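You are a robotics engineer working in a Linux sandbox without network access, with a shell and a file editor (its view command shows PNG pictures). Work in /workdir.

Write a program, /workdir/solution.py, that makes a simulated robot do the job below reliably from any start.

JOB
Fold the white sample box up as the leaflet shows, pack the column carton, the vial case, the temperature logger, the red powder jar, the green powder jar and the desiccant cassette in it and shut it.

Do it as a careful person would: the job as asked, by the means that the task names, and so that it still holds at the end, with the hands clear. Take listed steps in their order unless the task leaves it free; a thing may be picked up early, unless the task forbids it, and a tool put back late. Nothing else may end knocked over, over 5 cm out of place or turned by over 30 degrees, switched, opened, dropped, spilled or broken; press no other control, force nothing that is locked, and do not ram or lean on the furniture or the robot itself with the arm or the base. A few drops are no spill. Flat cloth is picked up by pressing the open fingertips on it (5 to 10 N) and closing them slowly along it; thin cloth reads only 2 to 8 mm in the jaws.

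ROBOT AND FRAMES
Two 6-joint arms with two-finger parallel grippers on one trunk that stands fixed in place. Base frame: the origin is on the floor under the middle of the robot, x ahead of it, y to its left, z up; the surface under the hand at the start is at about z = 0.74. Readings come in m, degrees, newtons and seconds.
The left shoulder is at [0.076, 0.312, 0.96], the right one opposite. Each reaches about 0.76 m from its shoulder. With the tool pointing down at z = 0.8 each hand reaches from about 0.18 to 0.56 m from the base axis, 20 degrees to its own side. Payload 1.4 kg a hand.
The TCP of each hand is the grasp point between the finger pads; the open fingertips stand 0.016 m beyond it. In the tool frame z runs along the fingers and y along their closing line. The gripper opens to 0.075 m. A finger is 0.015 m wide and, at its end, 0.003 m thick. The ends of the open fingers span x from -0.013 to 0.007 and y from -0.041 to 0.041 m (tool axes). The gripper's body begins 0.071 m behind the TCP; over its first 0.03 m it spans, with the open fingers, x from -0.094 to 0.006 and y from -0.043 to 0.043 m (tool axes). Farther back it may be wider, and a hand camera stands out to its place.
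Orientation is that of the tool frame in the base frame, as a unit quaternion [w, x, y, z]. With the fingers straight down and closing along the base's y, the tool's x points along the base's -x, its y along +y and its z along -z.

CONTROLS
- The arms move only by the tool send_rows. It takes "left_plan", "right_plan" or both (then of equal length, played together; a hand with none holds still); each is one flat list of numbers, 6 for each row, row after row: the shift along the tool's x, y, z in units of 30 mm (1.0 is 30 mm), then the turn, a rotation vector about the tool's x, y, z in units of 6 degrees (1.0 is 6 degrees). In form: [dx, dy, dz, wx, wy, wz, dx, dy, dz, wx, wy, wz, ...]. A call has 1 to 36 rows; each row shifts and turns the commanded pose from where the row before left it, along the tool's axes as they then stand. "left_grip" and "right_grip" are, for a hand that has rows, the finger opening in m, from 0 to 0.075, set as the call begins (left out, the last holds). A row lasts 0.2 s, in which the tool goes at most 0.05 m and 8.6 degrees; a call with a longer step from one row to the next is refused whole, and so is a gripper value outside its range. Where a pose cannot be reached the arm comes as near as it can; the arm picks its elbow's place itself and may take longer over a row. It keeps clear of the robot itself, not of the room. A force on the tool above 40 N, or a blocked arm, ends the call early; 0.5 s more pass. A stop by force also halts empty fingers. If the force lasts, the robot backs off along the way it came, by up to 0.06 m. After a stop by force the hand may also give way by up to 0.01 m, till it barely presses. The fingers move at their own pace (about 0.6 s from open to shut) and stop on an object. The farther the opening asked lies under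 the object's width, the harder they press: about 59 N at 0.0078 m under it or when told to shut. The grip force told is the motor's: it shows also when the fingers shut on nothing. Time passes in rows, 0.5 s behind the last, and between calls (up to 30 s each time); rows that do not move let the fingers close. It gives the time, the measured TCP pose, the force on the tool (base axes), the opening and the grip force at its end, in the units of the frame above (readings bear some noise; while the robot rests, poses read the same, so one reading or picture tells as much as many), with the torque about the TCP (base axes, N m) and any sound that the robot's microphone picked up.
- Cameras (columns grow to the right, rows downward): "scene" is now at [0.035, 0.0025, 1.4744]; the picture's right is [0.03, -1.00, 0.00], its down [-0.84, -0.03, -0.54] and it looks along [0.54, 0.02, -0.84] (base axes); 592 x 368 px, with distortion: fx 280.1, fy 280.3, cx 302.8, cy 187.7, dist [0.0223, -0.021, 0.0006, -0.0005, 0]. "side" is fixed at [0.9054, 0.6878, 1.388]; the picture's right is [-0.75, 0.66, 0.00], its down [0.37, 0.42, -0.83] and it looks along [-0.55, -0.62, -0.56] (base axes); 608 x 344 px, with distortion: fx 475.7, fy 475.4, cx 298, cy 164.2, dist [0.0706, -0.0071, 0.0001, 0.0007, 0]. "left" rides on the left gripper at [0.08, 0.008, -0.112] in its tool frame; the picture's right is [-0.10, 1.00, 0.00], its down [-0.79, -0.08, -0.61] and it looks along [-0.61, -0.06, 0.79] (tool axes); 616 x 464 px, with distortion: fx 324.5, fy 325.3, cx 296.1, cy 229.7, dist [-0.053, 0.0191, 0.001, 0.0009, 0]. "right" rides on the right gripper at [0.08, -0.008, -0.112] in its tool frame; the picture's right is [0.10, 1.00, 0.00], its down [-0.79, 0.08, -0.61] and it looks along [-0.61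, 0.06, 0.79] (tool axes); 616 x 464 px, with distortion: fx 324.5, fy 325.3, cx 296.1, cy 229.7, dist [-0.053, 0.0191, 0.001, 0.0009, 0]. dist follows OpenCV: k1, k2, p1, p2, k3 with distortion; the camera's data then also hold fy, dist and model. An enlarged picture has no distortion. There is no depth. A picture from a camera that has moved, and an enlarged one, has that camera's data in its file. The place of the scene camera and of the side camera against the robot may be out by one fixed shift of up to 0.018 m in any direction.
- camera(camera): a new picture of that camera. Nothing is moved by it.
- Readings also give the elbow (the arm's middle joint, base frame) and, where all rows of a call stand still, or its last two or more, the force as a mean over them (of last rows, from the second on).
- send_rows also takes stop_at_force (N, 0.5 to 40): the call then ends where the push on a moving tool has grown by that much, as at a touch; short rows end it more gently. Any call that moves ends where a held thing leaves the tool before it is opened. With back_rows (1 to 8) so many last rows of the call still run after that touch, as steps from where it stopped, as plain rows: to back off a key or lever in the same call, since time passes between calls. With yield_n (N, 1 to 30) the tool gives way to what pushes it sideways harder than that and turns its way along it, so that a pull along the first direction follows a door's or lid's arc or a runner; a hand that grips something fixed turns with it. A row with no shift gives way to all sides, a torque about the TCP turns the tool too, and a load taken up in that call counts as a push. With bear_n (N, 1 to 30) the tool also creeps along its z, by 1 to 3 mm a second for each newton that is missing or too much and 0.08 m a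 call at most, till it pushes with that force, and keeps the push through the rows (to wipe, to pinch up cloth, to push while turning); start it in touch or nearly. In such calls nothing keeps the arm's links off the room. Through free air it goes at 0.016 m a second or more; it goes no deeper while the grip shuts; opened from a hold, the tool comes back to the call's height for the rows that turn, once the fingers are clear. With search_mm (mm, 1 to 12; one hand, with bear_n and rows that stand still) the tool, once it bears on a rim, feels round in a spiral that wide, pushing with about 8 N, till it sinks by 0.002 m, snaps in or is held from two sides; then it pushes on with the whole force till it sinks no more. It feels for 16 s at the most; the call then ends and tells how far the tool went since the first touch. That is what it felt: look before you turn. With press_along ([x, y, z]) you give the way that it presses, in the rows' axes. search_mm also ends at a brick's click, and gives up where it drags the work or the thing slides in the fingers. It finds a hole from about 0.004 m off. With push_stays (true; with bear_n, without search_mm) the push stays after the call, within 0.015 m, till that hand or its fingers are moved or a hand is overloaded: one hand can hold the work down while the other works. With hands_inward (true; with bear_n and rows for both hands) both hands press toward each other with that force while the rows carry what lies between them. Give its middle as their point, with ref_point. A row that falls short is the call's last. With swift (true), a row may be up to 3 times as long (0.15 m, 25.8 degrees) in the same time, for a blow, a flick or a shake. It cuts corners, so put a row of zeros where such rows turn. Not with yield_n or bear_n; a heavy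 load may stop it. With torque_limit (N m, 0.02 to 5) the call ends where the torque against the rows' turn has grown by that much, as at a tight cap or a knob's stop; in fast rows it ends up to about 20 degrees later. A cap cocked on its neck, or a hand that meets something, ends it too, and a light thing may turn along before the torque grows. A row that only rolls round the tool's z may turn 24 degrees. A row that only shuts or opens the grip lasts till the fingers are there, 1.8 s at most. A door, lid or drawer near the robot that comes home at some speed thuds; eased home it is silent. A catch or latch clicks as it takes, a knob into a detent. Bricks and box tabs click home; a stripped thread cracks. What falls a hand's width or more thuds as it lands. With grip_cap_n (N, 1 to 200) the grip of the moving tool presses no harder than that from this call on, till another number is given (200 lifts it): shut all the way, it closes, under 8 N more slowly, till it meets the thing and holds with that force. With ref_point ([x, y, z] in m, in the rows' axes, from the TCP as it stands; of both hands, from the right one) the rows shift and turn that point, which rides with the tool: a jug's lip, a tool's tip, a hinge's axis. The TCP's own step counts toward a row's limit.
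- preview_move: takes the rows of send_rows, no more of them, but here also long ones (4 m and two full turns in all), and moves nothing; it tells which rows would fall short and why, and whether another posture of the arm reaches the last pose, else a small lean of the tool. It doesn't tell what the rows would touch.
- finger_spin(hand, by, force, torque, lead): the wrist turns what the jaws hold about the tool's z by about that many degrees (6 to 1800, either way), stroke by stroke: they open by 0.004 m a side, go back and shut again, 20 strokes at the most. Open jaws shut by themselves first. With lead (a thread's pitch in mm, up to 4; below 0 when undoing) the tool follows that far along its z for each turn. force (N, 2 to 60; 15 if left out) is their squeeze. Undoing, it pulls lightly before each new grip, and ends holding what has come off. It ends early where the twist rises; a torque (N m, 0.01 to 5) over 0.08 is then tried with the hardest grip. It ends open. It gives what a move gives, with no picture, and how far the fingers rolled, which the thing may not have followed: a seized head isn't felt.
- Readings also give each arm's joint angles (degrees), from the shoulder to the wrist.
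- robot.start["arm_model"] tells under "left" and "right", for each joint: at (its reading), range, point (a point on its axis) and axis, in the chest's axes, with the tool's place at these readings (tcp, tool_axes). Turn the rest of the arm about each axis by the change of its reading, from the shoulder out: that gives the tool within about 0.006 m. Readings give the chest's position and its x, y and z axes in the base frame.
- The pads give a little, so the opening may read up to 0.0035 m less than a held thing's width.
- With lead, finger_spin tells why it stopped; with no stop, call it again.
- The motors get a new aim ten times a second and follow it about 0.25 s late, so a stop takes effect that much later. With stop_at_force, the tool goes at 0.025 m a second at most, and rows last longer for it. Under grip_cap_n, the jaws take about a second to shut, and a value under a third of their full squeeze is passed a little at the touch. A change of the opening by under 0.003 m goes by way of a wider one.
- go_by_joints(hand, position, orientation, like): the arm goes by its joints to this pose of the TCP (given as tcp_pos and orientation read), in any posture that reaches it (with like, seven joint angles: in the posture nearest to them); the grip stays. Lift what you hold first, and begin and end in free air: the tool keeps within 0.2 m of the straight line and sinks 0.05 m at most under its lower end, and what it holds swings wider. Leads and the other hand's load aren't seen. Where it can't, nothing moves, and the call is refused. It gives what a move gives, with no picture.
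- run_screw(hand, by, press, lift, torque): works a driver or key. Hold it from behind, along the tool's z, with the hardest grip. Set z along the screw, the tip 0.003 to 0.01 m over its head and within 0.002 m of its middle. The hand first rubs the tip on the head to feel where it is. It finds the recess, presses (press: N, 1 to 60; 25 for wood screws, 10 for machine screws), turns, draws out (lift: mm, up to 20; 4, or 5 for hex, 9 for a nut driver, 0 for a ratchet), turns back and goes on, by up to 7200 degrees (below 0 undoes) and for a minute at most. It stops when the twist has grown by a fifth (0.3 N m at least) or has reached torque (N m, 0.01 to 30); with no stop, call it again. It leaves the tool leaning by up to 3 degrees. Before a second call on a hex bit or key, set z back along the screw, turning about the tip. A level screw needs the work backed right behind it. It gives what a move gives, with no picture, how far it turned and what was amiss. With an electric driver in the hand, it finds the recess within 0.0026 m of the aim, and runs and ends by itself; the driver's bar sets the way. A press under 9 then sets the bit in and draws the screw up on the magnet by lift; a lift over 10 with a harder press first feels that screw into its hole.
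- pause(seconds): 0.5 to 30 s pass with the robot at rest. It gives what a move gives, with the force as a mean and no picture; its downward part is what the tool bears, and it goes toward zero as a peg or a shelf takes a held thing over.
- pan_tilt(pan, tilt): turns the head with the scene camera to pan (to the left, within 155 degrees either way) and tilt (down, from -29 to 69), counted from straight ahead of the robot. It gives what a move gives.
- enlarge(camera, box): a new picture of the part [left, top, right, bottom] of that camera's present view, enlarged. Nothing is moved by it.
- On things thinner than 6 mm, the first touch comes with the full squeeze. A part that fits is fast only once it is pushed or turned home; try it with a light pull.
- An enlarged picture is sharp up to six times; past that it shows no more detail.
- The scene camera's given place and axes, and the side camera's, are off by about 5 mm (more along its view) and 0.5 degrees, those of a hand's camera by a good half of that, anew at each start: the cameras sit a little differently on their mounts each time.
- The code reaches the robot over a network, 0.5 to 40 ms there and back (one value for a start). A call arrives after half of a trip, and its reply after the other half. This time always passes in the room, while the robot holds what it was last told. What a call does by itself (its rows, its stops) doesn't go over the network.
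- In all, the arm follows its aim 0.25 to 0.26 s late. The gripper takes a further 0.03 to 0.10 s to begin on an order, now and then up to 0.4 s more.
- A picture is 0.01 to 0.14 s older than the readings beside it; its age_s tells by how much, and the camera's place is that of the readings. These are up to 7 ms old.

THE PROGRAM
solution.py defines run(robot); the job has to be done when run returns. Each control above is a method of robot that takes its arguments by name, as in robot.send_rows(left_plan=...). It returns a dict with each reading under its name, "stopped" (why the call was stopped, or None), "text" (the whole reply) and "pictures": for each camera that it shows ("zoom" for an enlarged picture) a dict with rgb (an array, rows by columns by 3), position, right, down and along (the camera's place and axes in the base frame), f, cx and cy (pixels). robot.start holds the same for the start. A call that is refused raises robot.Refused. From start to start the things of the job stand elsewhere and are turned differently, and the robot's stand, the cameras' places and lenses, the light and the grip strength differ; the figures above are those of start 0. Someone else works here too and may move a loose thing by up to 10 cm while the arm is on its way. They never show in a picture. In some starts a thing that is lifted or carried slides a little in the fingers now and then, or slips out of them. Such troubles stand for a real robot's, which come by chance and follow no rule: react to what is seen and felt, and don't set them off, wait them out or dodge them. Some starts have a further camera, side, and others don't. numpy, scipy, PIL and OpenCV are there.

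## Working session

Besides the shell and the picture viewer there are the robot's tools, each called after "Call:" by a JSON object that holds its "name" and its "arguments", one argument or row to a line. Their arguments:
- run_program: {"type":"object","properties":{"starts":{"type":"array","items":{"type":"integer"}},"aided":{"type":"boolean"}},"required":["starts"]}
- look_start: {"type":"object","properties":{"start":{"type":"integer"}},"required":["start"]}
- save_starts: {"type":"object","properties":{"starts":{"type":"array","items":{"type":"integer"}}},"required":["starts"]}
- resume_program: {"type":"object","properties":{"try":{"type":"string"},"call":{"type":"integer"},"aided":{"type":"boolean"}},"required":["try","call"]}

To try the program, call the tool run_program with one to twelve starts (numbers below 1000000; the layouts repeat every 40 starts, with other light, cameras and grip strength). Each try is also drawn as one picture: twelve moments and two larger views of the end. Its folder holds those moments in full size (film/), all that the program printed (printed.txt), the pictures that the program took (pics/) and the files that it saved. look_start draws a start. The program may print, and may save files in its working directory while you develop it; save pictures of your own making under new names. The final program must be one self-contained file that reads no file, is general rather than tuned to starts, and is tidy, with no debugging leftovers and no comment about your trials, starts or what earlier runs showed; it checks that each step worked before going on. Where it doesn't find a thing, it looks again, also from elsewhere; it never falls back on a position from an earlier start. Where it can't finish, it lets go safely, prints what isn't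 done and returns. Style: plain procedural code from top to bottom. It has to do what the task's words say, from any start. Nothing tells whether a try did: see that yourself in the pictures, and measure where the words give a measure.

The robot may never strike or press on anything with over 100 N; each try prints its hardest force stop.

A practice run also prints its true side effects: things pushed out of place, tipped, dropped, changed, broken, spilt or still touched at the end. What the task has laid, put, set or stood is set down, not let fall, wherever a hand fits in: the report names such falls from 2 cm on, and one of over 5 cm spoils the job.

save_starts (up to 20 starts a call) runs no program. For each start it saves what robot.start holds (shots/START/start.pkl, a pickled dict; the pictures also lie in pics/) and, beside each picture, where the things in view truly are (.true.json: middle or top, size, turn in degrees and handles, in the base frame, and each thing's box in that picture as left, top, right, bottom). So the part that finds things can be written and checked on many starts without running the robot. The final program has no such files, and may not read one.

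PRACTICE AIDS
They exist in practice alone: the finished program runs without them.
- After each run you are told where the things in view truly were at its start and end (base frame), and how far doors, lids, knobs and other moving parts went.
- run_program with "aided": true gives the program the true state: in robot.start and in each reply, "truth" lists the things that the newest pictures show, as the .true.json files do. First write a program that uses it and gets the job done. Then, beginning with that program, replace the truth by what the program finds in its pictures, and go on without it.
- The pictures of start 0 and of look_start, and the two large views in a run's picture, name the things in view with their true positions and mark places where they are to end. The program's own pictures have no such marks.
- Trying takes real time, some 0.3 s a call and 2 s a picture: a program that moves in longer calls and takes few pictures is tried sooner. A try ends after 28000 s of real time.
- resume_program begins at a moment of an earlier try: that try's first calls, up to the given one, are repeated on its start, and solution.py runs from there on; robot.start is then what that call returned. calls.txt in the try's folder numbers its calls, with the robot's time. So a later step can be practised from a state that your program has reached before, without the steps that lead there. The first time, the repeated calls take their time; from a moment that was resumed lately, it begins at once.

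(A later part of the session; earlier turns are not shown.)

```bash
cd /workdir; cat src/a_core.py src/b_move.py src/c_cam.py
```

```text
import cv2
import numpy as np
from scipy.ndimage import map_coordinates
from scipy.optimize import least_squares
from scipy.spatial.distance import cdist
from scipy.spatial.transform import Rotation

# ---------------------------------------------------------------- geometry
# Lengths are in mm and angles in degrees. A pose is a pair (position, rotation matrix).

X, Y, Z = np.eye(3)
DOWN = np.diag([-1.0, 1.0, -1.0])
TABLE = 740.0


def vec(*values):
    return np.array(values, float)


def norm(v):
    return float(np.linalg.norm(v))


def unit(v):
    return np.asarray(v, float) / np.linalg.norm(v)


def sin(deg):
    return np.sin(np.radians(deg))


def cos(deg):
    return np.cos(np.radians(deg))


def atan2(y, x):
    return np.degrees(np.arctan2(y, x))


def turn(rotvec):
    """Rotation matrix of a rotation vector in degrees."""
    return cv2.Rodrigues(np.radians(np.asarray(rotvec, float)))[0]


def rotvec(R):
    return np.degrees(Rotation.from_matrix(R).as_rotvec())


def blend(a, b, t):
    return a[0] + (b[0] - a[0]) * t, a[1] @ turn(rotvec(a[1].T @ b[1]) * t)


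# ---------------------------------------------------------------- arm model

HANDS = ('left', 'right')
MIRROR = {'left': -1, 'right': 1}
ARM_BASE = {'left': vec(60, 300, 960.1), 'right': vec(60, -300, 960.1)}
UPPER_ARM, FOREARM, FOREARM_BEND, WRIST = 264.0, 252.7, 13.75, 74.0
WRIST_TO_TCP = vec(44.5, 0, 166.4)
JOINT_RANGE = np.array([[-148, 173], [-88, 118], [2, 175], [-88, 88], [2, 178], [-118, 118]], float)
JOINT_GIVE = vec(0, 0.04, -0.04, 0.65, 0.35, 0)       # degrees per N m, not seen by the encoders
JOINT_STIFFNESS = vec(75, 75, 75, 11, 11, 11)          # N m per radian
JOINT_LAG = vec(0.15, 0.6, 0.45, 0.2, 0.35, 0.28)     # degrees that friction keeps a joint short of its aim


def chain(hand, q):
    """The tool's pose, and a point and the axis of each joint."""
    s = MIRROR[hand]
    R1 = turn(Z * s * q[0])
    shoulder = ARM_BASE[hand] + R1 @ X * 20
    elbow = shoulder + R1 @ vec(sin(q[1]), 0, cos(q[1])) * UPPER_ARM
    slope = q[1] + q[2] - FOREARM_BEND
    knuckle = elbow + R1 @ vec(sin(slope), 0, cos(slope)) * FOREARM
    R4 = R1 @ turn(Y * (q[1] + q[2] + q[3]))
    wrist = knuckle + R4 @ Z * WRIST
    R5 = R4 @ turn(X * s * (q[4] - 90))
    R = R5 @ turn(Z * s * q[5])
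    points = np.array([ARM_BASE[hand], shoulder, elbow, knuckle, wrist, wrist])
    axes = np.array([s * Z, R1 @ Y, R1 @ Y, R1 @ Y, s * R4 @ X, s * R5 @ Z])
    return (wrist + R @ WRIST_TO_TCP, R), points, axes


def forward(hand, q):
    return chain(hand, q)[0]


def joint_room(q):
    return min((q - JOINT_RANGE[:, 0]).min(), (JOINT_RANGE[:, 1] - q).min())


def inverse(hand, pose):
    """Joint angles for a pose, and the margin left to the joints' ends and to the full stretch."""
    p, R = pose
    s = MIRROR[hand]
    w = p - R @ WRIST_TO_TCP - ARM_BASE[hand]
    swing = atan2(w[1], w[0])
    M = turn(-Z * swing) @ R
    pitch = atan2(M[0, 2], M[2, 2]) % 360
    side = -np.degrees(np.arcsin(np.clip(M[1, 2], -1, 1)))
    N = (turn(Y * pitch) @ turn(X * side)).T @ M
    out = np.hypot(w[0], w[1]) - 20 - WRIST * sin(pitch)
    up = w[2] - WRIST * cos(pitch)
    span = np.hypot(out, up)
    bend = np.degrees(np.arccos(np.clip((span ** 2 - UPPER_ARM ** 2 - FOREARM ** 2) / (2 * UPPER_ARM * FOREARM), -1, 1)))
    q2 = atan2(out, up) - atan2(FOREARM * sin(bend), UPPER_ARM + FOREARM * cos(bend))
    q3 = bend + FOREARM_BEND
    q = vec(s * swing, q2, q3, pitch - q2 - q3, 90 + s * side, s * atan2(N[1, 0], N[0, 0]))
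    return q, min(joint_room(q), UPPER_ARM + FOREARM - span)


def sag(hand, q):
    """How far the arm's own weight bends each joint beyond its reading."""
    (p, R), points, axes = chain(hand, q)
    masses = vec(0, 1.25, 0.85, 0.46, 0.35, 0.75)
    middles = np.vstack([(points[:4] + points[1:5]) / 2, points[4], points[4] + R @ vec(5, 0, 80)])
    levers = np.triu(np.ones((6, 6))) * masses @ middles - np.cumsum(masses[::-1])[::-1, None] * points
    return JOINT_GIVE * 0.00981 * (levers[:, 0] * axes[:, 1] - levers[:, 1] * axes[:, 0])


# ---------------------------------------------------------------- moving

class Trouble(Exception):
    """A step can't be done."""


TIP = vec(0, 0, 16)
PLATE = vec(-200, -450, 835), vec(164, 450, 880)      # the robot's base plate
ALONG_LINKS = np.array([np.interp(np.arange(4), (t - 1, t, t + 1), (0, 1, 0)) for t in np.r_[0.2:1:0.2, 1:2:1 / 6, 2:3.1:0.5]])
state = {}      # what the program knows of the robot and of the box


def reading(hand):
    reply = state['reply']
    w, x, y, z = reply[hand + '_orientation']
    return np.array(reply[hand + '_tcp_pos']) * 1000, Rotation.from_quat([x, y, z, w]).as_matrix()


def to_true(hand, pose):
    q = inverse(hand, pose)[0]
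    p, R = forward(hand, q + state['offsets'][hand] + sag(hand, q))
    return p + state['base_error'][hand], R


def to_read(hand, pose):
    q = inverse(hand, (pose[0] - state['base_error'][hand], pose[1]))[0] - state['offsets'][hand]
    return forward(hand, q - sag(hand, q))


def effort(hand):
    """The torque that each joint exerts beyond its friction."""
    lag = inverse(hand, state['command'][hand])[0] - inverse(hand, reading(hand))[0]
    return np.radians(lag - np.clip(lag, -JOINT_LAG, JOINT_LAG)) * JOINT_STIFFNESS


def where(hand):
    """Where the tool truly is."""
    return to_true(hand, forward(hand, inverse(hand, reading(hand))[0] - JOINT_GIVE * effort(hand)))


def aim(hand):
    """Where the tool has been told to be."""
    return to_true(hand, state['command'][hand])


def opening(hand):
    return state['reply'][hand + '_opening'] * 1000


def force(hand):
    return np.array(state['reply'][hand + '_ft_force'])


def reachable(hand, poses, margin=3):
    return all(min(inverse(hand, pose)[1], inverse(hand, to_read(hand, pose))[1]) > margin for pose in poses)


def arm_spheres(hand, pose, width):
    """Spheres (x, y, z, radius) that cover a hand and its arm."""
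    (p, R), joints, axes = chain(hand, inverse(hand, pose)[0])
    wide = max(width / 2 + 26, 46) - 25
    own = [(x, s * y, z, r) for s in (-1, 1) for x, y, z, r in ((-3, width / 2 + 2, 6, 12), (-20, width / 2 + 3, -35, 26), (-69, wide, -82, 27), (-18, wide, -82, 27))]
    own = np.array(own + [(-44.5, 0, -130, 45), (78, 0, -115, 24)])
    own[:, :3] = p + own[:, :3] @ R.T
    links = np.full((len(ALONG_LINKS) + 1, 4), 42.0)
    links[:-1, :3] = ALONG_LINKS @ joints[1:5]
    links[-1, :3] = joints[4] - axes[4] * MIRROR[hand] * 55
    return np.vstack([own, links])


def clearance(hand, pose, width, theirs):
    """The gap between an arm and the plate, the spheres of the other arm or the end of the work area."""
    own = arm_spheres(hand, pose, width)
    arms = cdist(own[:, :3], theirs[:, :3]) - own[:, 3:] - theirs[:, 3]
    plate = np.linalg.norm(own[:, :3] - own[:, :3].clip(*PLATE), axis=1) - own[:, 3]
    return min(arms.min(), plate.min(), (own[:, 1] - own[:, 3]).min() - state['right end'] + 10)


def least(margins):
    """The least of some margins, or the first one that is well below zero."""
    lowest = np.inf
    for margin in margins:
        lowest = min(lowest, margin)
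        if lowest < -15:
            break
    return lowest


def room(hand, poses, width=75, other=None):
    """The least margin along some poses: to the joints' ends, to the full stretch and to the robot itself."""
    name = HANDS[1 - HANDS.index(hand)]
    theirs = arm_spheres(name, reading(name) if other is None else other, opening(name))

    def margin(pose):
        q, free = inverse(hand, (pose[0] - state['base_error'][hand], pose[1]))
        return free if free < -15 else min(free, joint_room(q - state['offsets'][hand]), clearance(hand, pose, width, theirs))

    return least(margin(pose) for pose in poses)


def first_fit(options, margin, enough=15):
    """The first option whose margin is enough, or else the one with the most."""
    best = None
    for option in options:
        value = margin(option)
        if best is None or value > best[0]:
            best = value, option
        if value >= enough:
            break
    return best[1]


def send(plans, grips=None, batch=36, **options):
    """Play lists of poses (as the motors read them), one list for each hand. False if the move was cut short."""
    count = max(len(plan) for plan in plans.values())
    for first in range(0, count, batch):
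        args = {hand + '_grip': float(np.clip(width, 0, 75)) / 1000 for hand, width in (grips or {}).items() if width is not None}
        for hand, plan in plans.items():
            rows = []
            for i in range(first, min(first + batch, count)):
                (p0, R0), (p1, R1) = state['command'][hand], plan[min(i, len(plan) - 1)]
                rows += list(R0.T @ (p1 - p0) / 30) + list(rotvec(R0.T @ R1) / 6)
                state['command'][hand] = p1, R1
            args[hand + '_plan'] = [float(value) for value in rows]
        reply = state['reply'] = state['robot'].send_rows(**args, **options)
        state['clicks'] += reply['text'].count('click')
        if reply['stopped'] or 'out of reach' in reply['text']:
            for hand in HANDS if reply['stopped'] else plans:
                state['command'][hand] = reading(hand)
                state['push'][hand] = np.zeros(6)
                state['lost'][hand] = True
            return False
    return True


def plan(hand, poses, step=40, swivel=7.5, start=None):
    """Cut a way through true poses into rows of at most `step` mm and `swivel` degrees."""
    rows, last = [], start or aim(hand)
    for pose in poses:
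        count = max(1, int(np.ceil(max(norm(pose[0] - last[0]) / step, norm(rotvec(last[1].T @ pose[1])) / swivel) - 1e-6)))
        rows += [to_read(hand, blend(last, pose, (i + 1) / count)) for i in range(count)]
        last = pose
    return rows


def move(hand, *poses, step=40, swivel=7.5, grip=None, rest=0, **options):
    rows = plan(hand, poses, step, swivel)
    return send({hand: rows + rows[-1:] * rest}, {hand: grip}, **options)


def shift(hand, by, **options):
    p, R = aim(hand)
    return move(hand, (p + by, R), **options)


def set_grip(hand, width, rows=3, **options):
    return send({hand: [state['command'][hand]] * rows}, {hand: width}, **options)


def regain(hand):
    """After a move that was cut short, give the arm an absolute aim again."""
    if state['lost'][hand]:
        reply = state['reply']
        state['command'][hand] = reading(hand)
        try:
            state['reply'] = state['robot'].go_by_joints(hand=hand, position=reply[hand + '_tcp_pos'],
                                                         orientation=reply[hand + '_orientation'], like=reply[hand + '_joint angles'])
            state['lost'][hand] = False
        except state['robot'].Refused:
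            pass


def by_joints(hand, pose, start=None, count=4):
    """Poses on the way to a pose, evenly spaced in the joints."""
    q0, q1 = inverse(hand, start or aim(hand))[0], inverse(hand, pose)[0]
    return [forward(hand, q0 + (q1 - q0) * i / count) for i in range(1, count)] + [pose]


def way_to(hand, pose):
    """Poses that lead to a pose, with a detour if the straight way comes near the robot itself."""
    start = aim(hand)
    middle, R = by_joints(hand, pose, count=2)[0]
    aside = -Y * MIRROR[hand]
    detours = [(middle + way * far, R) for far in (50, 100, 150) for way in (X, aside, unit(X + aside), Z, unit(X + Z))]
    ways = [by_joints(hand, pose, count=8)] + [by_joints(hand, via, count=5) + by_joints(hand, pose, via, 5) for via in detours]
    enough = min(room(hand, [start, pose]), 20) - 2
    way = first_fit(ways, lambda way: room(hand, way), enough)
    return way[1::2] if way is ways[0] else way


def swing(hand, pose, **options):
    """Go to a pose through free air."""
    regain(hand)
    state['push'][hand] = np.zeros(6)
    return move(hand, *way_to(hand, pose), step=46, swivel=8.2, **options)


def arrive(hand, *poses, step=40, swivel=7.5, grip=None, within=1.2, tries=3):
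    """Move through free air and end exactly at the last pose, leading each joint by its friction."""
    rows = plan(hand, poses, step, swivel)
    goal = inverse(hand, rows[-1])[0]
    now = inverse(hand, reading(hand))[0]
    lead = np.zeros(6)
    for row in rows:
        q = inverse(hand, row)[0]
        lead = np.where(np.abs(q - now) > 0.15, np.sign(q - now) * JOINT_LAG, lead)
        now = np.where(np.abs(q - now) > 0.15, q, now)
    if not send({hand: rows + [forward(hand, goal + lead)] * 2}, {hand: grip}):
        return False
    for _ in range(tries):
        p, R = where(hand)
        if norm(p - poses[-1][0]) < within and norm(rotvec(R.T @ poses[-1][1])) < within / 2:
            break
        miss = goal - inverse(hand, reading(hand))[0]
        lead = np.where(np.abs(miss) < 0.1, lead, np.where(miss * lead > 0, lead + miss * 0.8, np.sign(miss) * JOINT_LAG * 0.7))
        if np.abs(miss).max() > 3 or not send({hand: [forward(hand, goal + lead.clip(-3 * JOINT_LAG, 3 * JOINT_LAG))] * 2}):
            return False
    return True


def wrench(R, push, point=TIP, torque=(0, 0, 0)):
    """A push (N) at a point of the tool, as a force and a torque (N m) about the TCP."""
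    return np.concatenate([push, np.cross(R @ point / 1000, push) + torque])


def loaded(hand, pose, load):
    """The aim that makes the soft arm, held up at this pose, exert a wrench."""
    q = inverse(hand, pose)[0]
    (p, R), points, axes = chain(hand, q)
    torque = np.sum(axes * (np.cross((p - points) / 1000, load[:3]) + load[3:]), 1)
    return forward(hand, q + np.degrees(torque / JOINT_STIFFNESS) + JOINT_GIVE * torque)


def glide_rows(hand, poses, pushes=None, step=4, swivel=4):
    """Rows that follow poses closely and push on the way as given; each joint is led by its friction."""
    pushes = np.atleast_2d(np.zeros(3) if pushes is None else np.asarray(pushes, float))
    pushes = [push if len(push) == 6 else wrench(pose[1], push) for pose, push in zip(poses, np.broadcast_to(pushes, (len(poses), pushes.shape[1])))]
    last, before, rows = where(hand), state['push'][hand], []
    lead = np.clip(inverse(hand, state['command'][hand])[0] - inverse(hand, reading(hand))[0], -JOINT_LAG, JOINT_LAG) * (norm(before) == 0)
    q = inverse(hand, last)[0]
    for pose, push in zip(poses, pushes):
        need = max(norm(pose[0] - last[0]) / step, norm(rotvec(last[1].T @ pose[1])) / swivel, norm(push - before) / 4)
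        count = max(1, int(np.ceil(need - 1e-6)))
        for i in range(1, count + 1):
            here = blend(last, pose, i / count)
            change = inverse(hand, here)[0] - q
            q = q + change
            lead = np.clip(lead + 4 * change, -JOINT_LAG, JOINT_LAG)
            bearing = loaded(hand, here, before + (push - before) * i / count)
            rows.append(forward(hand, inverse(hand, bearing)[0] + lead))
        last, before = pose, push
    state['push'][hand] = np.array(before)
    return plan(hand, rows, step=max(step, 20) + 10)


def glide(hand, poses, pushes=None, step=4, swivel=4, grip=None, rest=1, **options):
    rows = glide_rows(hand, poses, pushes, step, swivel)
    return send({hand: rows + rows[-1:] * rest}, {hand: grip}, **options)


def glide_both(poses, pushes, rest=2):
    """Glide with both hands at once; both arguments are dicts by hand."""
    rows = {hand: glide_rows(hand, poses[hand], pushes[hand]) for hand in HANDS}
    count = max(len(own) for own in rows.values())
    return send({hand: [own[i * len(own) // count] for i in range(count)] + own[-1:] * rest for hand, own in rows.items()})


def fingertips(pose):
    return pose[0] + pose[1] @ TIP


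def raised(pose, by):
    return pose[0] + Z * by, pose[1]


def eased(hand, pose):
    """A pose, tilted about the fingertips if the wrist would be at the end of its range."""
    for _ in range(5):
        q = inverse(hand, pose)[0]
        R = turn(-chain(hand, q)[2][3] * max(q[3] - 82, 0) * 0.5) @ pose[1]
        pose = pose[0] + (pose[1] - R) @ TIP, R
    return pose


def lift_off(hand, by=80, **options):
    pose = where(hand)
    glide(hand, [raised(pose, 2), eased(hand, raised(pose, by))], step=20, rest=0, **options)
    regain(hand)


def park_pose(hand, spin=0):
    return forward(hand, vec(-28, -20, 97, 68, 90, spin))


def park(*hands):
    """Swing hands out of the scene camera's view."""
    for _ in range(2):
        goals = {hand: park_pose(hand, np.clip(inverse(hand, where(hand))[0][5], -55, 80)) for hand in hands}
        hands = [hand for hand in hands if norm(where(hand)[0] - goals[hand][0]) > 40]
        for hand in hands:
            regain(hand)
            state['push'][hand] = np.zeros(6)
        if not hands or send({hand: plan(hand, way_to(hand, goals[hand]), 46, 8.2) for hand in hands}):
            break


def withdraw(hand, by=35):
    """Turn the whole arm outward about its base."""
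    q = inverse(hand, aim(hand))[0]
    return move(hand, *by_joints(hand, forward(hand, q - vec(by, 0, 0, 0, 0, 0))))


def begin(robot):
    start = robot.start
    state.update(robot=robot, reply=start, offsets={}, base_error={}, mount={}, mount_error={}, command={}, push={}, lost={}, clicks=0)
    for hand in HANDS:
        state['command'][hand] = p, _ = reading(hand)
        state['lost'][hand] = False
        state['push'][hand] = np.zeros(6)
        state['offsets'][hand] = np.zeros(6)
        state['base_error'][hand] = np.zeros(3)
        state['mount_error'][hand] = np.zeros(6)
        R = Rotation.from_matrix(np.array(start['arm_model'][hand]['tool_axes']).T).as_matrix()
        at, axes = given_pose(start['pictures'][hand])
        state['mount'][hand] = R.T @ (at - p), R.T @ axes
    state.update({'scene_error': np.zeros(6), 'right end': -np.inf})


# ---------------------------------------------------------------- cameras
# A view is a dict with a picture, its lens and the camera's true pose (columns: right, down, along).

def given_pose(picture):
    axes = np.array([picture['right'], picture['down'], picture['along']], float).T
    return np.array(picture['position']) * 1000, Rotation.from_matrix(axes).as_matrix()


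def compose(a, b):
    return a[0] + a[1] @ b[0], a[1] @ b[1]


def invert(a):
    return -a[1].T @ a[0], a[1].T


def nudged(pose, change):
    """A pose shifted and turned along its own axes."""
    return compose(pose, (change[:3], turn(change[3:])))


def difference(a, b):
    """The change that takes pose a to pose b."""
    p, R = compose(invert(a), b)
    return np.concatenate([p, rotvec(R)])


def make_view(picture, pose):
    rgb = np.asarray(picture['rgb'])
    dist = picture.get('dist')
    return dict(rgb=rgb, gray=cv2.GaussianBlur(rgb.astype(np.float32).mean(2), (0, 0), 0.7), pose=pose,
                f=vec(picture['f'], picture.get('fy') or picture['f']), centre=vec(picture['cx'], picture['cy']),
                dist=np.zeros(5) if dist is None else np.asarray(dist, float))


def hand_camera_pose(hand, tool, error=None):
    return nudged(compose(tool, state['mount'][hand]), state['mount_error'][hand] if error is None else error)


def hand_view(hand):
    picture = state['robot'].camera(camera=hand)['pictures'][hand]
    read = compose(given_pose(picture), invert(state['mount'][hand]))
    view = make_view(picture, hand_camera_pose(hand, to_true(hand, read)))
    view.update(hand=hand, read=read)
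    return view


def scene_view(points=None):
    """The scene camera's picture, enlarged round some points if they are given."""
    if points is None:
        picture = state['robot'].camera(camera='scene')['pictures']['scene']
        view = state['scene'] = make_view(picture, nudged(given_pose(picture), state['scene_error']))
    else:
        height, width = state['scene']['gray'].shape
        pixels = project(state['scene'], points)
        low, high = pixels.min(0), pixels.max(0)
        half = np.minimum(max(high[0] - low[0], (high[1] - low[1]) * width / height) / 2 * vec(1, height / width), vec(width, height) / 2)
        middle = np.clip((low + high) / 2, half, vec(width, height) - half)
        box = [int(v) for v in np.concatenate([middle - half, middle + half])]
        picture = state['robot'].enlarge(camera='scene', box=box)['pictures']['zoom']
        view = make_view(picture, nudged(given_pose(picture), state['scene_error']))
    view['given'] = given_pose(picture)
    return view


def project(view, points, pose=None):
    at, axes = view['pose'] if pose is None else pose
    local = (np.asarray(points, float) - at) @ axes
    depth = np.maximum(local[..., 2], 10)
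    x, y = np.clip(local[..., 0] / depth, -3, 3), np.clip(local[..., 1] / depth, -3, 3)
    k1, k2, p1, p2, k3 = view['dist']
    r2 = np.minimum(x * x + y * y, 2.5)
    gain = 1 + r2 * (k1 + r2 * (k2 + r2 * k3))
    bent = np.stack([x * gain + 2 * p1 * x * y + p2 * (r2 + 2 * x * x), y * gain + p1 * (r2 + 2 * y * y) + 2 * p2 * x * y], -1)
    return view['centre'] + view['f'] * bent


def overhead(view, image, corner, shape, size, height):
    """An image of the view laid flat on the level plane at `height`: rows run along x, columns along y."""
    rows, columns = np.mgrid[:shape[0], :shape[1]]
    points = np.stack([corner[0] + rows * size, corner[1] + columns * size, np.full(shape, height)], -1)
    pixels = project(view, points).astype(np.float32)
    limit = vec(image.shape[1], image.shape[0]) - 2
    seen = np.all((pixels > 1) & (pixels < limit), -1) & ((points - view['pose'][0]) @ view['pose'][1][:, 2] > 30)
    return cv2.remap(image, pixels[..., 0], pixels[..., 1], cv2.INTER_LINEAR, borderMode=cv2.BORDER_REPLICATE), seen
```

```bash
cd /workdir; cat dev.py g.py brief.py
```

```text
# ================================================================ DEV ONLY
import pickle as _pk, time as _tm, os as _os, glob as _gl
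np.set_printoptions(suppress=True, linewidth=200, precision=1)
_LOG = open('log.txt', 'w')
def log(*a):
    _LOG.write(' '.join(str(x) for x in a) + '\n'); _LOG.flush()
_SHORT = {'right side': 'nS', 'left side': 'fS', 'right front ear': 'nFE', 'left front ear': 'fFE', 'right back ear': 'nBE', 'left back ear': 'fBE', 'front wall': 'F', 'wall top': 'T', 'inner wall': 'I', 'back wall': 'B', 'lid': 'L', 'right lid wing': 'nW', 'left lid wing': 'fW', 'lid flap': 'LF'}
_DEV = dict(end=_tm.time() + 600, calls=0, truth=[], pics=0)
class _Proxy:
    def __init__(self, robot):
        self._r = robot; self.start = robot.start; self.Refused = robot.Refused
        _DEV['truth'] = robot.start.get('truth') or []
    def __getattr__(self, name):
        f = getattr(self._r, name)
        def g(**kw):
            if _tm.time() > _DEV['end']: raise TimeoutError()
            try: r = f(**kw)
            except self.Refused as e:
                log('  REFUSED', name, e); raise
            finally: _DEV['calls'] += 1
            if r.get('truth'): _DEV['truth'] = r['truth']
            if name in ('send_rows', 'go_by_joints'):
                extra = [l for l in r['text'].split('\n') if not l.startswith(('stop', 't:', 'left_', 'right_', 'chest', 'head', 'left joints', 'right joints'))]
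                if extra: log('  #%d TEXT' % _DEV['calls'], extra)
                if r['stopped']: log('  #%d STOP' % _DEV['calls'], r['stopped'][11:70], 'of', len(kw.get('right_plan') or kw.get('left_plan') or []) // 6)
            return r
        return g
def true_place():
    for t in _DEV['truth']:
        if t['name'] == 'white sample box':
            return vec(t['centre'][0] * 1000, t['centre'][1] * 1000, (t['yaw']) % 360 - 180)
def true_angles():
    known = state.setdefault('_angles', {k: 0.0 for k in _SHORT.values()})
    known.update({_SHORT[t['name'][17:]]: t['now'] for t in _DEV['truth'] if 'now' in t and t['name'][17:] in _SHORT})
    return known
def tinfo():
    seen = [_SHORT.get(t['name'][17:]) for t in _DEV['truth']]
    out = ' '.join(('%s=%.0f' if kv[0] in seen else '%s~%.0f') % kv for kv in true_angles().items() if abs(kv[1]) > 0.6)
    for t in _DEV['truth']:
        if t['name'] == 'white sample box': out += ' box %s' % true_place() + (' tilt %s' % t['tilt'] if t['tilt'] else '')
    return out
def show(hand, tag='', local=(0, 0, 16)):
    c, B = box_pose(state['place']); p, R = where(hand); r = state['reply']; a = aim(hand)
    log('#%d' % _DEV['calls'], tag, hand[0], 'tip', B.T @ (p + R @ vec(*local) - c), 'lag', B.T @ (p - a[0]), B.T @ rotvec(R @ a[1].T), 'F', wrist_force(hand), 'o %.1f g %.0f |' % (opening(hand), r[hand + '_grip_force']), tinfo())
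def checkpoint(name):
    if name == 'front':
        _DEV['hems'] = _DEV.get('hems', 0) + 1
        if _DEV['hems'] > 4: raise TimeoutError()
    name += '%d' % _DEV['calls']
    _pk.dump(({k: v for k, v in state.items() if k not in ('robot', 'reply')}, _DEV['calls']), open('ck_%s.pkl' % name, 'wb'))
    log('CHECKPOINT', name, 't', state['reply']['t'])
def restore(robot, run, name):
    s, _DEV['calls'] = _pk.load(open('/workdir/runs/%s/ck_%s.pkl' % (run, name), 'rb'))
    state['push'] = {h: np.zeros(6) for h in HANDS}; state.update(s); state['push'] = {h: np.resize(np.append(v, np.zeros(3)), 6) for h, v in state['push'].items()}; state['robot'] = robot; state['reply'] = robot.start; state.setdefault('clicks', 0)
def snap(cam, pt=(0, 0, 0), half=150):
    c, B = box_pose(state['place']); P = c + B @ vec(*pt)
    if cam in HANDS: return state['robot'].camera(camera=cam)
    pts = P + np.array([[x, y, z] for x in (-1, 1) for y in (-1, 1) for z in (-0.3, 0.3)]) * half
    if cam == 'scene': return scene_view(pts)
    v = state['side']; q = project(v, pts); H, W = v['gray'].shape
    lo, hi = q.min(0), q.max(0); hw = min(max(hi[0] - lo[0], (hi[1] - lo[1]) * W / H) / 2 * 0.8, W / 2); hh = hw * H / W
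    m = np.clip((lo + hi) / 2, (hw, hh), (W - hw, H - hh))
    return state['robot'].enlarge(camera='side', box=[int(m[0] - hw), int(m[1] - hh), int(m[0] + hw), int(m[1] + hh)])
def at(pt, R, local=(0, 0, 16)):
    c, B = box_pose(state['place']); R = B @ R
    return c + B @ vec(*pt) - R @ vec(*local), R
def tool(spin, lean=0, toward=0):
    """box-frame orientation: spin about z, then top of the tool leans `lean` deg toward azimuth `toward`"""
    return turn(vec(-sin(toward), cos(toward), 0) * lean) @ turn(Z * spin) @ DOWN
def margin(hand, pose): return inverse(hand, to_read(hand, pose))[1]
def bx(v): return box_pose(state['place'])[1] @ vec(*v)
def tip(hand, local=(0, 0, 16)):
    c, B = box_pose(state['place']); p, R = where(hand); return B.T @ (p + R @ vec(*local) - c)
def wrist_force(hand):
    """sideways force that the tips exert, from the lag of the soft wrist joints (box axes)"""
    q = inverse(hand, reading(hand))[0]; dq = inverse(hand, state['command'][hand])[0] - q
    (p, R), pts, ax = chain(hand, q)
    J = np.cross(ax, (p + R @ Z * 16 - pts) / 1000); w = 1 / (np.radians(JOINT_LAG) * JOINT_STIFFNESS + 0.02)
    F = np.linalg.lstsq(J * w[:, None], np.radians(dq) * JOINT_STIFFNESS * w, rcond=None)[0]
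    return box_pose(state['place'])[1].T @ F
_LONG = dict(nS='near wall', fS='far wall', nFE='near front ear', fFE='far front ear', nBE='near back ear', fBE='far back ear', F='front wall', T='wall top', I='inner wall', B='back wall', L='lid', nW='near wing', fW='far wing', LF='lid flap')
def sync():
    if true_place() is not None: state['place'] = true_place() + (0, 0.7, 0.3)
    state['angles'] = {_LONG[k]: v for k, v in true_angles().items()}
def _unused(): pass
def record(kind, view, **more):
    n = _DEV['calls']; _os.makedirs('looks', exist_ok=True)
    _pk.dump(dict(kind=kind, view={k: v for k, v in view.items() if k != 'gray'}, before=dict(place=state['place'], angles=dict(state['angles'])), truth=_DEV['truth'],
                  known=dict(true_angles()), hands={h: where(h) for h in HANDS}, **more), open('looks/%04d.pkl' % n, 'wb'))
def sighted(view, place, names, found, angles, share):
    n = _DEV['calls']; _os.makedirs('looks', exist_ok=True)
    _pk.dump(dict(view={k: v for k, v in view.items() if k != 'gray'}, place=place, before=dict(state['angles']), names=names, found=found, angles=angles, truth=_DEV['truth']), open('looks/%04d.pkl' % n, 'wb'))
    short = {v: k for k, v in _LONG.items()}; tp = true_place()
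    log('  look #%d t%.0f' % (n, state['reply']['t']), ' '.join('%s=%.0f' % (short[k], angles[k]) for k in names), '(%s)' % fresh(' '.join(short[k] for k in names)), found.round(), '%.2f' % share,
        '' if tp is None or norm((found - tp) * vec(1, 1, 3)) < 4 else 'ERR %s' % (found - tp))
def true_thing(name):
    for t in _DEV['truth']:
        if t['name'] == name: return dict(foot=vec(t['centre'][0], t['centre'][1], t['foot_top_z'][0]) * 1000, heading=t['yaw'], size=GOODS[name][0])
def spotted(name, view, best):
    t, f = true_thing(name), best[1]; hand = 'hand' in view
    err = None if not (t and f) else vec(*(f['foot'] - t['foot'])[:2], (f['heading'] - t['heading'] + 90) % 180 - 90 if 'jar' not in name else 0)
    if hand or not f or (err is not None and norm(err) > 5) or f['size'] != GOODS[name][0]:
        _pk.dump(dict(view={k: v for k, v in view.items() if k != 'gray'}, name=name, truth=_DEV['truth'], place=state['place']), open('looks/t%04d%s.pkl' % (_DEV['calls'], name[:3]), 'wb'))
        log('  spot #%d' % _DEV['calls'], name[:5], 'hand' if hand else '', '%.1f' % best[0], err, f and f['size'] != GOODS[name][0] and 'SIDE' or '')
def peek(tag):
    log('  peek #%d' % _DEV['calls'], tag); _os.makedirs('looks', exist_ok=True); r = state['reply']
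    for cam in ('side', 'scene'):
        if cam in state:
            v = snap(cam, (0, 40, 50), 130); cv2.imwrite('looks/p%04d_%s.png' % (_DEV['calls'], cam), (v['rgb'] if 'rgb' in v else v['pictures']['zoom']['rgb'])[..., ::-1])
def say(tag): log('  ', tag, fresh('B L LF'), (true_place() - state['place']).round() if true_place() is not None else '', 'R', tip('right')[1:].round(), 'L', tip('left')[1:].round())
_DEV['trace'] = False
def trace(crease, tag):
    if tag[:2] == '--': log(tag, 'side', crease['side'], 'a%.0f' % crease['angle'], 'room %.0f' % bite_room(crease), 'P%.0f' % state['most press']); return
    short = {v: k for k, v in _LONG.items()}
    log('     %s d%.0f o%.0f r%.0f' % (tag[:8], *bite_now(crease)), 'f%.0f g%.0f' % (norm(force('right')), state['reply']['right_grip_force']), fresh(short[crease['name']]), '' if true_place() is None else 'b%.0f' % ((true_place() - state['place'])[:2] @ crease['out'][:2]))
def guarded(f):
    def run(robot):
        try: f(robot)
        except Exception as e:
            import traceback; log(traceback.format_exc()[-700:])
    return run
def fresh(keys):
    seen = [_SHORT.get(t['name'][17:]) for t in _DEV['truth']]; A = true_angles()
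    return ' '.join('%s=%.0f' % (k, A[k]) for k in keys.split() if k in seen)
def hemlog(y, z):
    w = opening('left'); t = tip('left', (6, -w / 2, 16)); R = box_axes().T @ where('left')[1]
    log('#%d' % _DEV['calls'], 'goal %.0f,%.0f at %.0f,%.0f,%.0f roll%.0f' % (y, z, t[0], t[1], t[2], atan2(-R[1, 2], -R[2, 2])), 'F', wrist_force('left').round(), 'o%.0f g%.0f' % (w, state['reply']['left_grip_force']), fresh('F T I nS fS nFE fFE'), (true_place() - state['place']).round() if true_place() is not None else '')
def earlog(side, end):
    log('   #%d' % _DEV['calls'], side, end, fresh('nS fS nFE fFE nBE fBE'), (true_place() - state['place']).round() if true_place() is not None else '')
def rlog(crease, tag):
    pin, w, roll = bite_now(crease)
    log('#%d' % _DEV['calls'], tag, 'd%.1f o%.1f r%.1f g%.0f' % (pin, w, roll, state['reply']['right_grip_force']), fresh('F T I nS fS nFE fFE'), (true_place() - state['place']).round() if true_place() is not None else '')
def staged(robot, ck=None, first=0, last=99, until=0):
    robot = _Proxy(robot); t0 = _tm.time(); _DEV['end'] = until
    if ck: restore(robot, *ck)
    else:
        begin(robot)
        if 'side' in robot.start['pictures']: pic = robot.start['pictures']['side']; state['side'] = make_view(pic, given_pose(pic))
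    for index, (name, step) in list(enumerate(STEPS))[first:last]:
        try: step()
        except TimeoutError:
            log('TIMEOUT in', name); return
        except Exception as e:
            import traceback
            log('TROUBLE', e, tinfo(), '' if isinstance(e, Trouble) else traceback.format_exc()[-900:]); checkpoint('trouble')
            if index in (0, 1, 3): return
            try: let_go_safely(); look()
            except TimeoutError: return
            except Exception as e: log('TROUBLE again', e)
        checkpoint('s%d_' % (index + 1)); log('   real %.0f cpu %.0f' % (_tm.time() - t0, _tm.process_time()))
    print('DONE')
run = guarded(run)
import sys,re,glob
run,stage=sys.argv[1],sys.argv[2]
for d in sorted(glob.glob('runs/%s_*'%run)):
    if len(sys.argv)>3 and d.split('start')[1] not in sys.argv[3:]: continue
    t=open(d+'/log.txt').read(); parts=re.split(r'CHECKPOINT s\d_.*\n.*\n',t); k=int(stage)-1
    if k>=len(parts): continue
    out=[]
    for l in parts[k].split('\n'):
        m=re.match(r'  look #\d+ t\d+ (.*?) ?\((.*?)\) \[(.*?)\] (\S+)(.*)',l)
        if l.startswith('--'): out.append('|'+l.split()[4])
        elif m: out.append((m[1]+('(%s)'%m[2].split('=')[-1] if m[2] else '') if m[1] else '@'+','.join(x.rstrip('.') for x in m[3].split()))+(' ERR' if m[5].strip() else ''))
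        elif 'STOP' in l: out.append('STOP'+('f' if 'force' in l else 'b'))
        elif l.startswith('     ') and out and re.search(r'[A-Z]=(-?\d+)',l):
            a=re.search(r'[A-Z]=(-?\d+)',l)[1]
            if out[-1].startswith('^'): out[-1]='^%d'%max(int(a),int(out[-1][1:]))
            else: out.append('^'+a)
    print(d[9:],' '.join(out))
```

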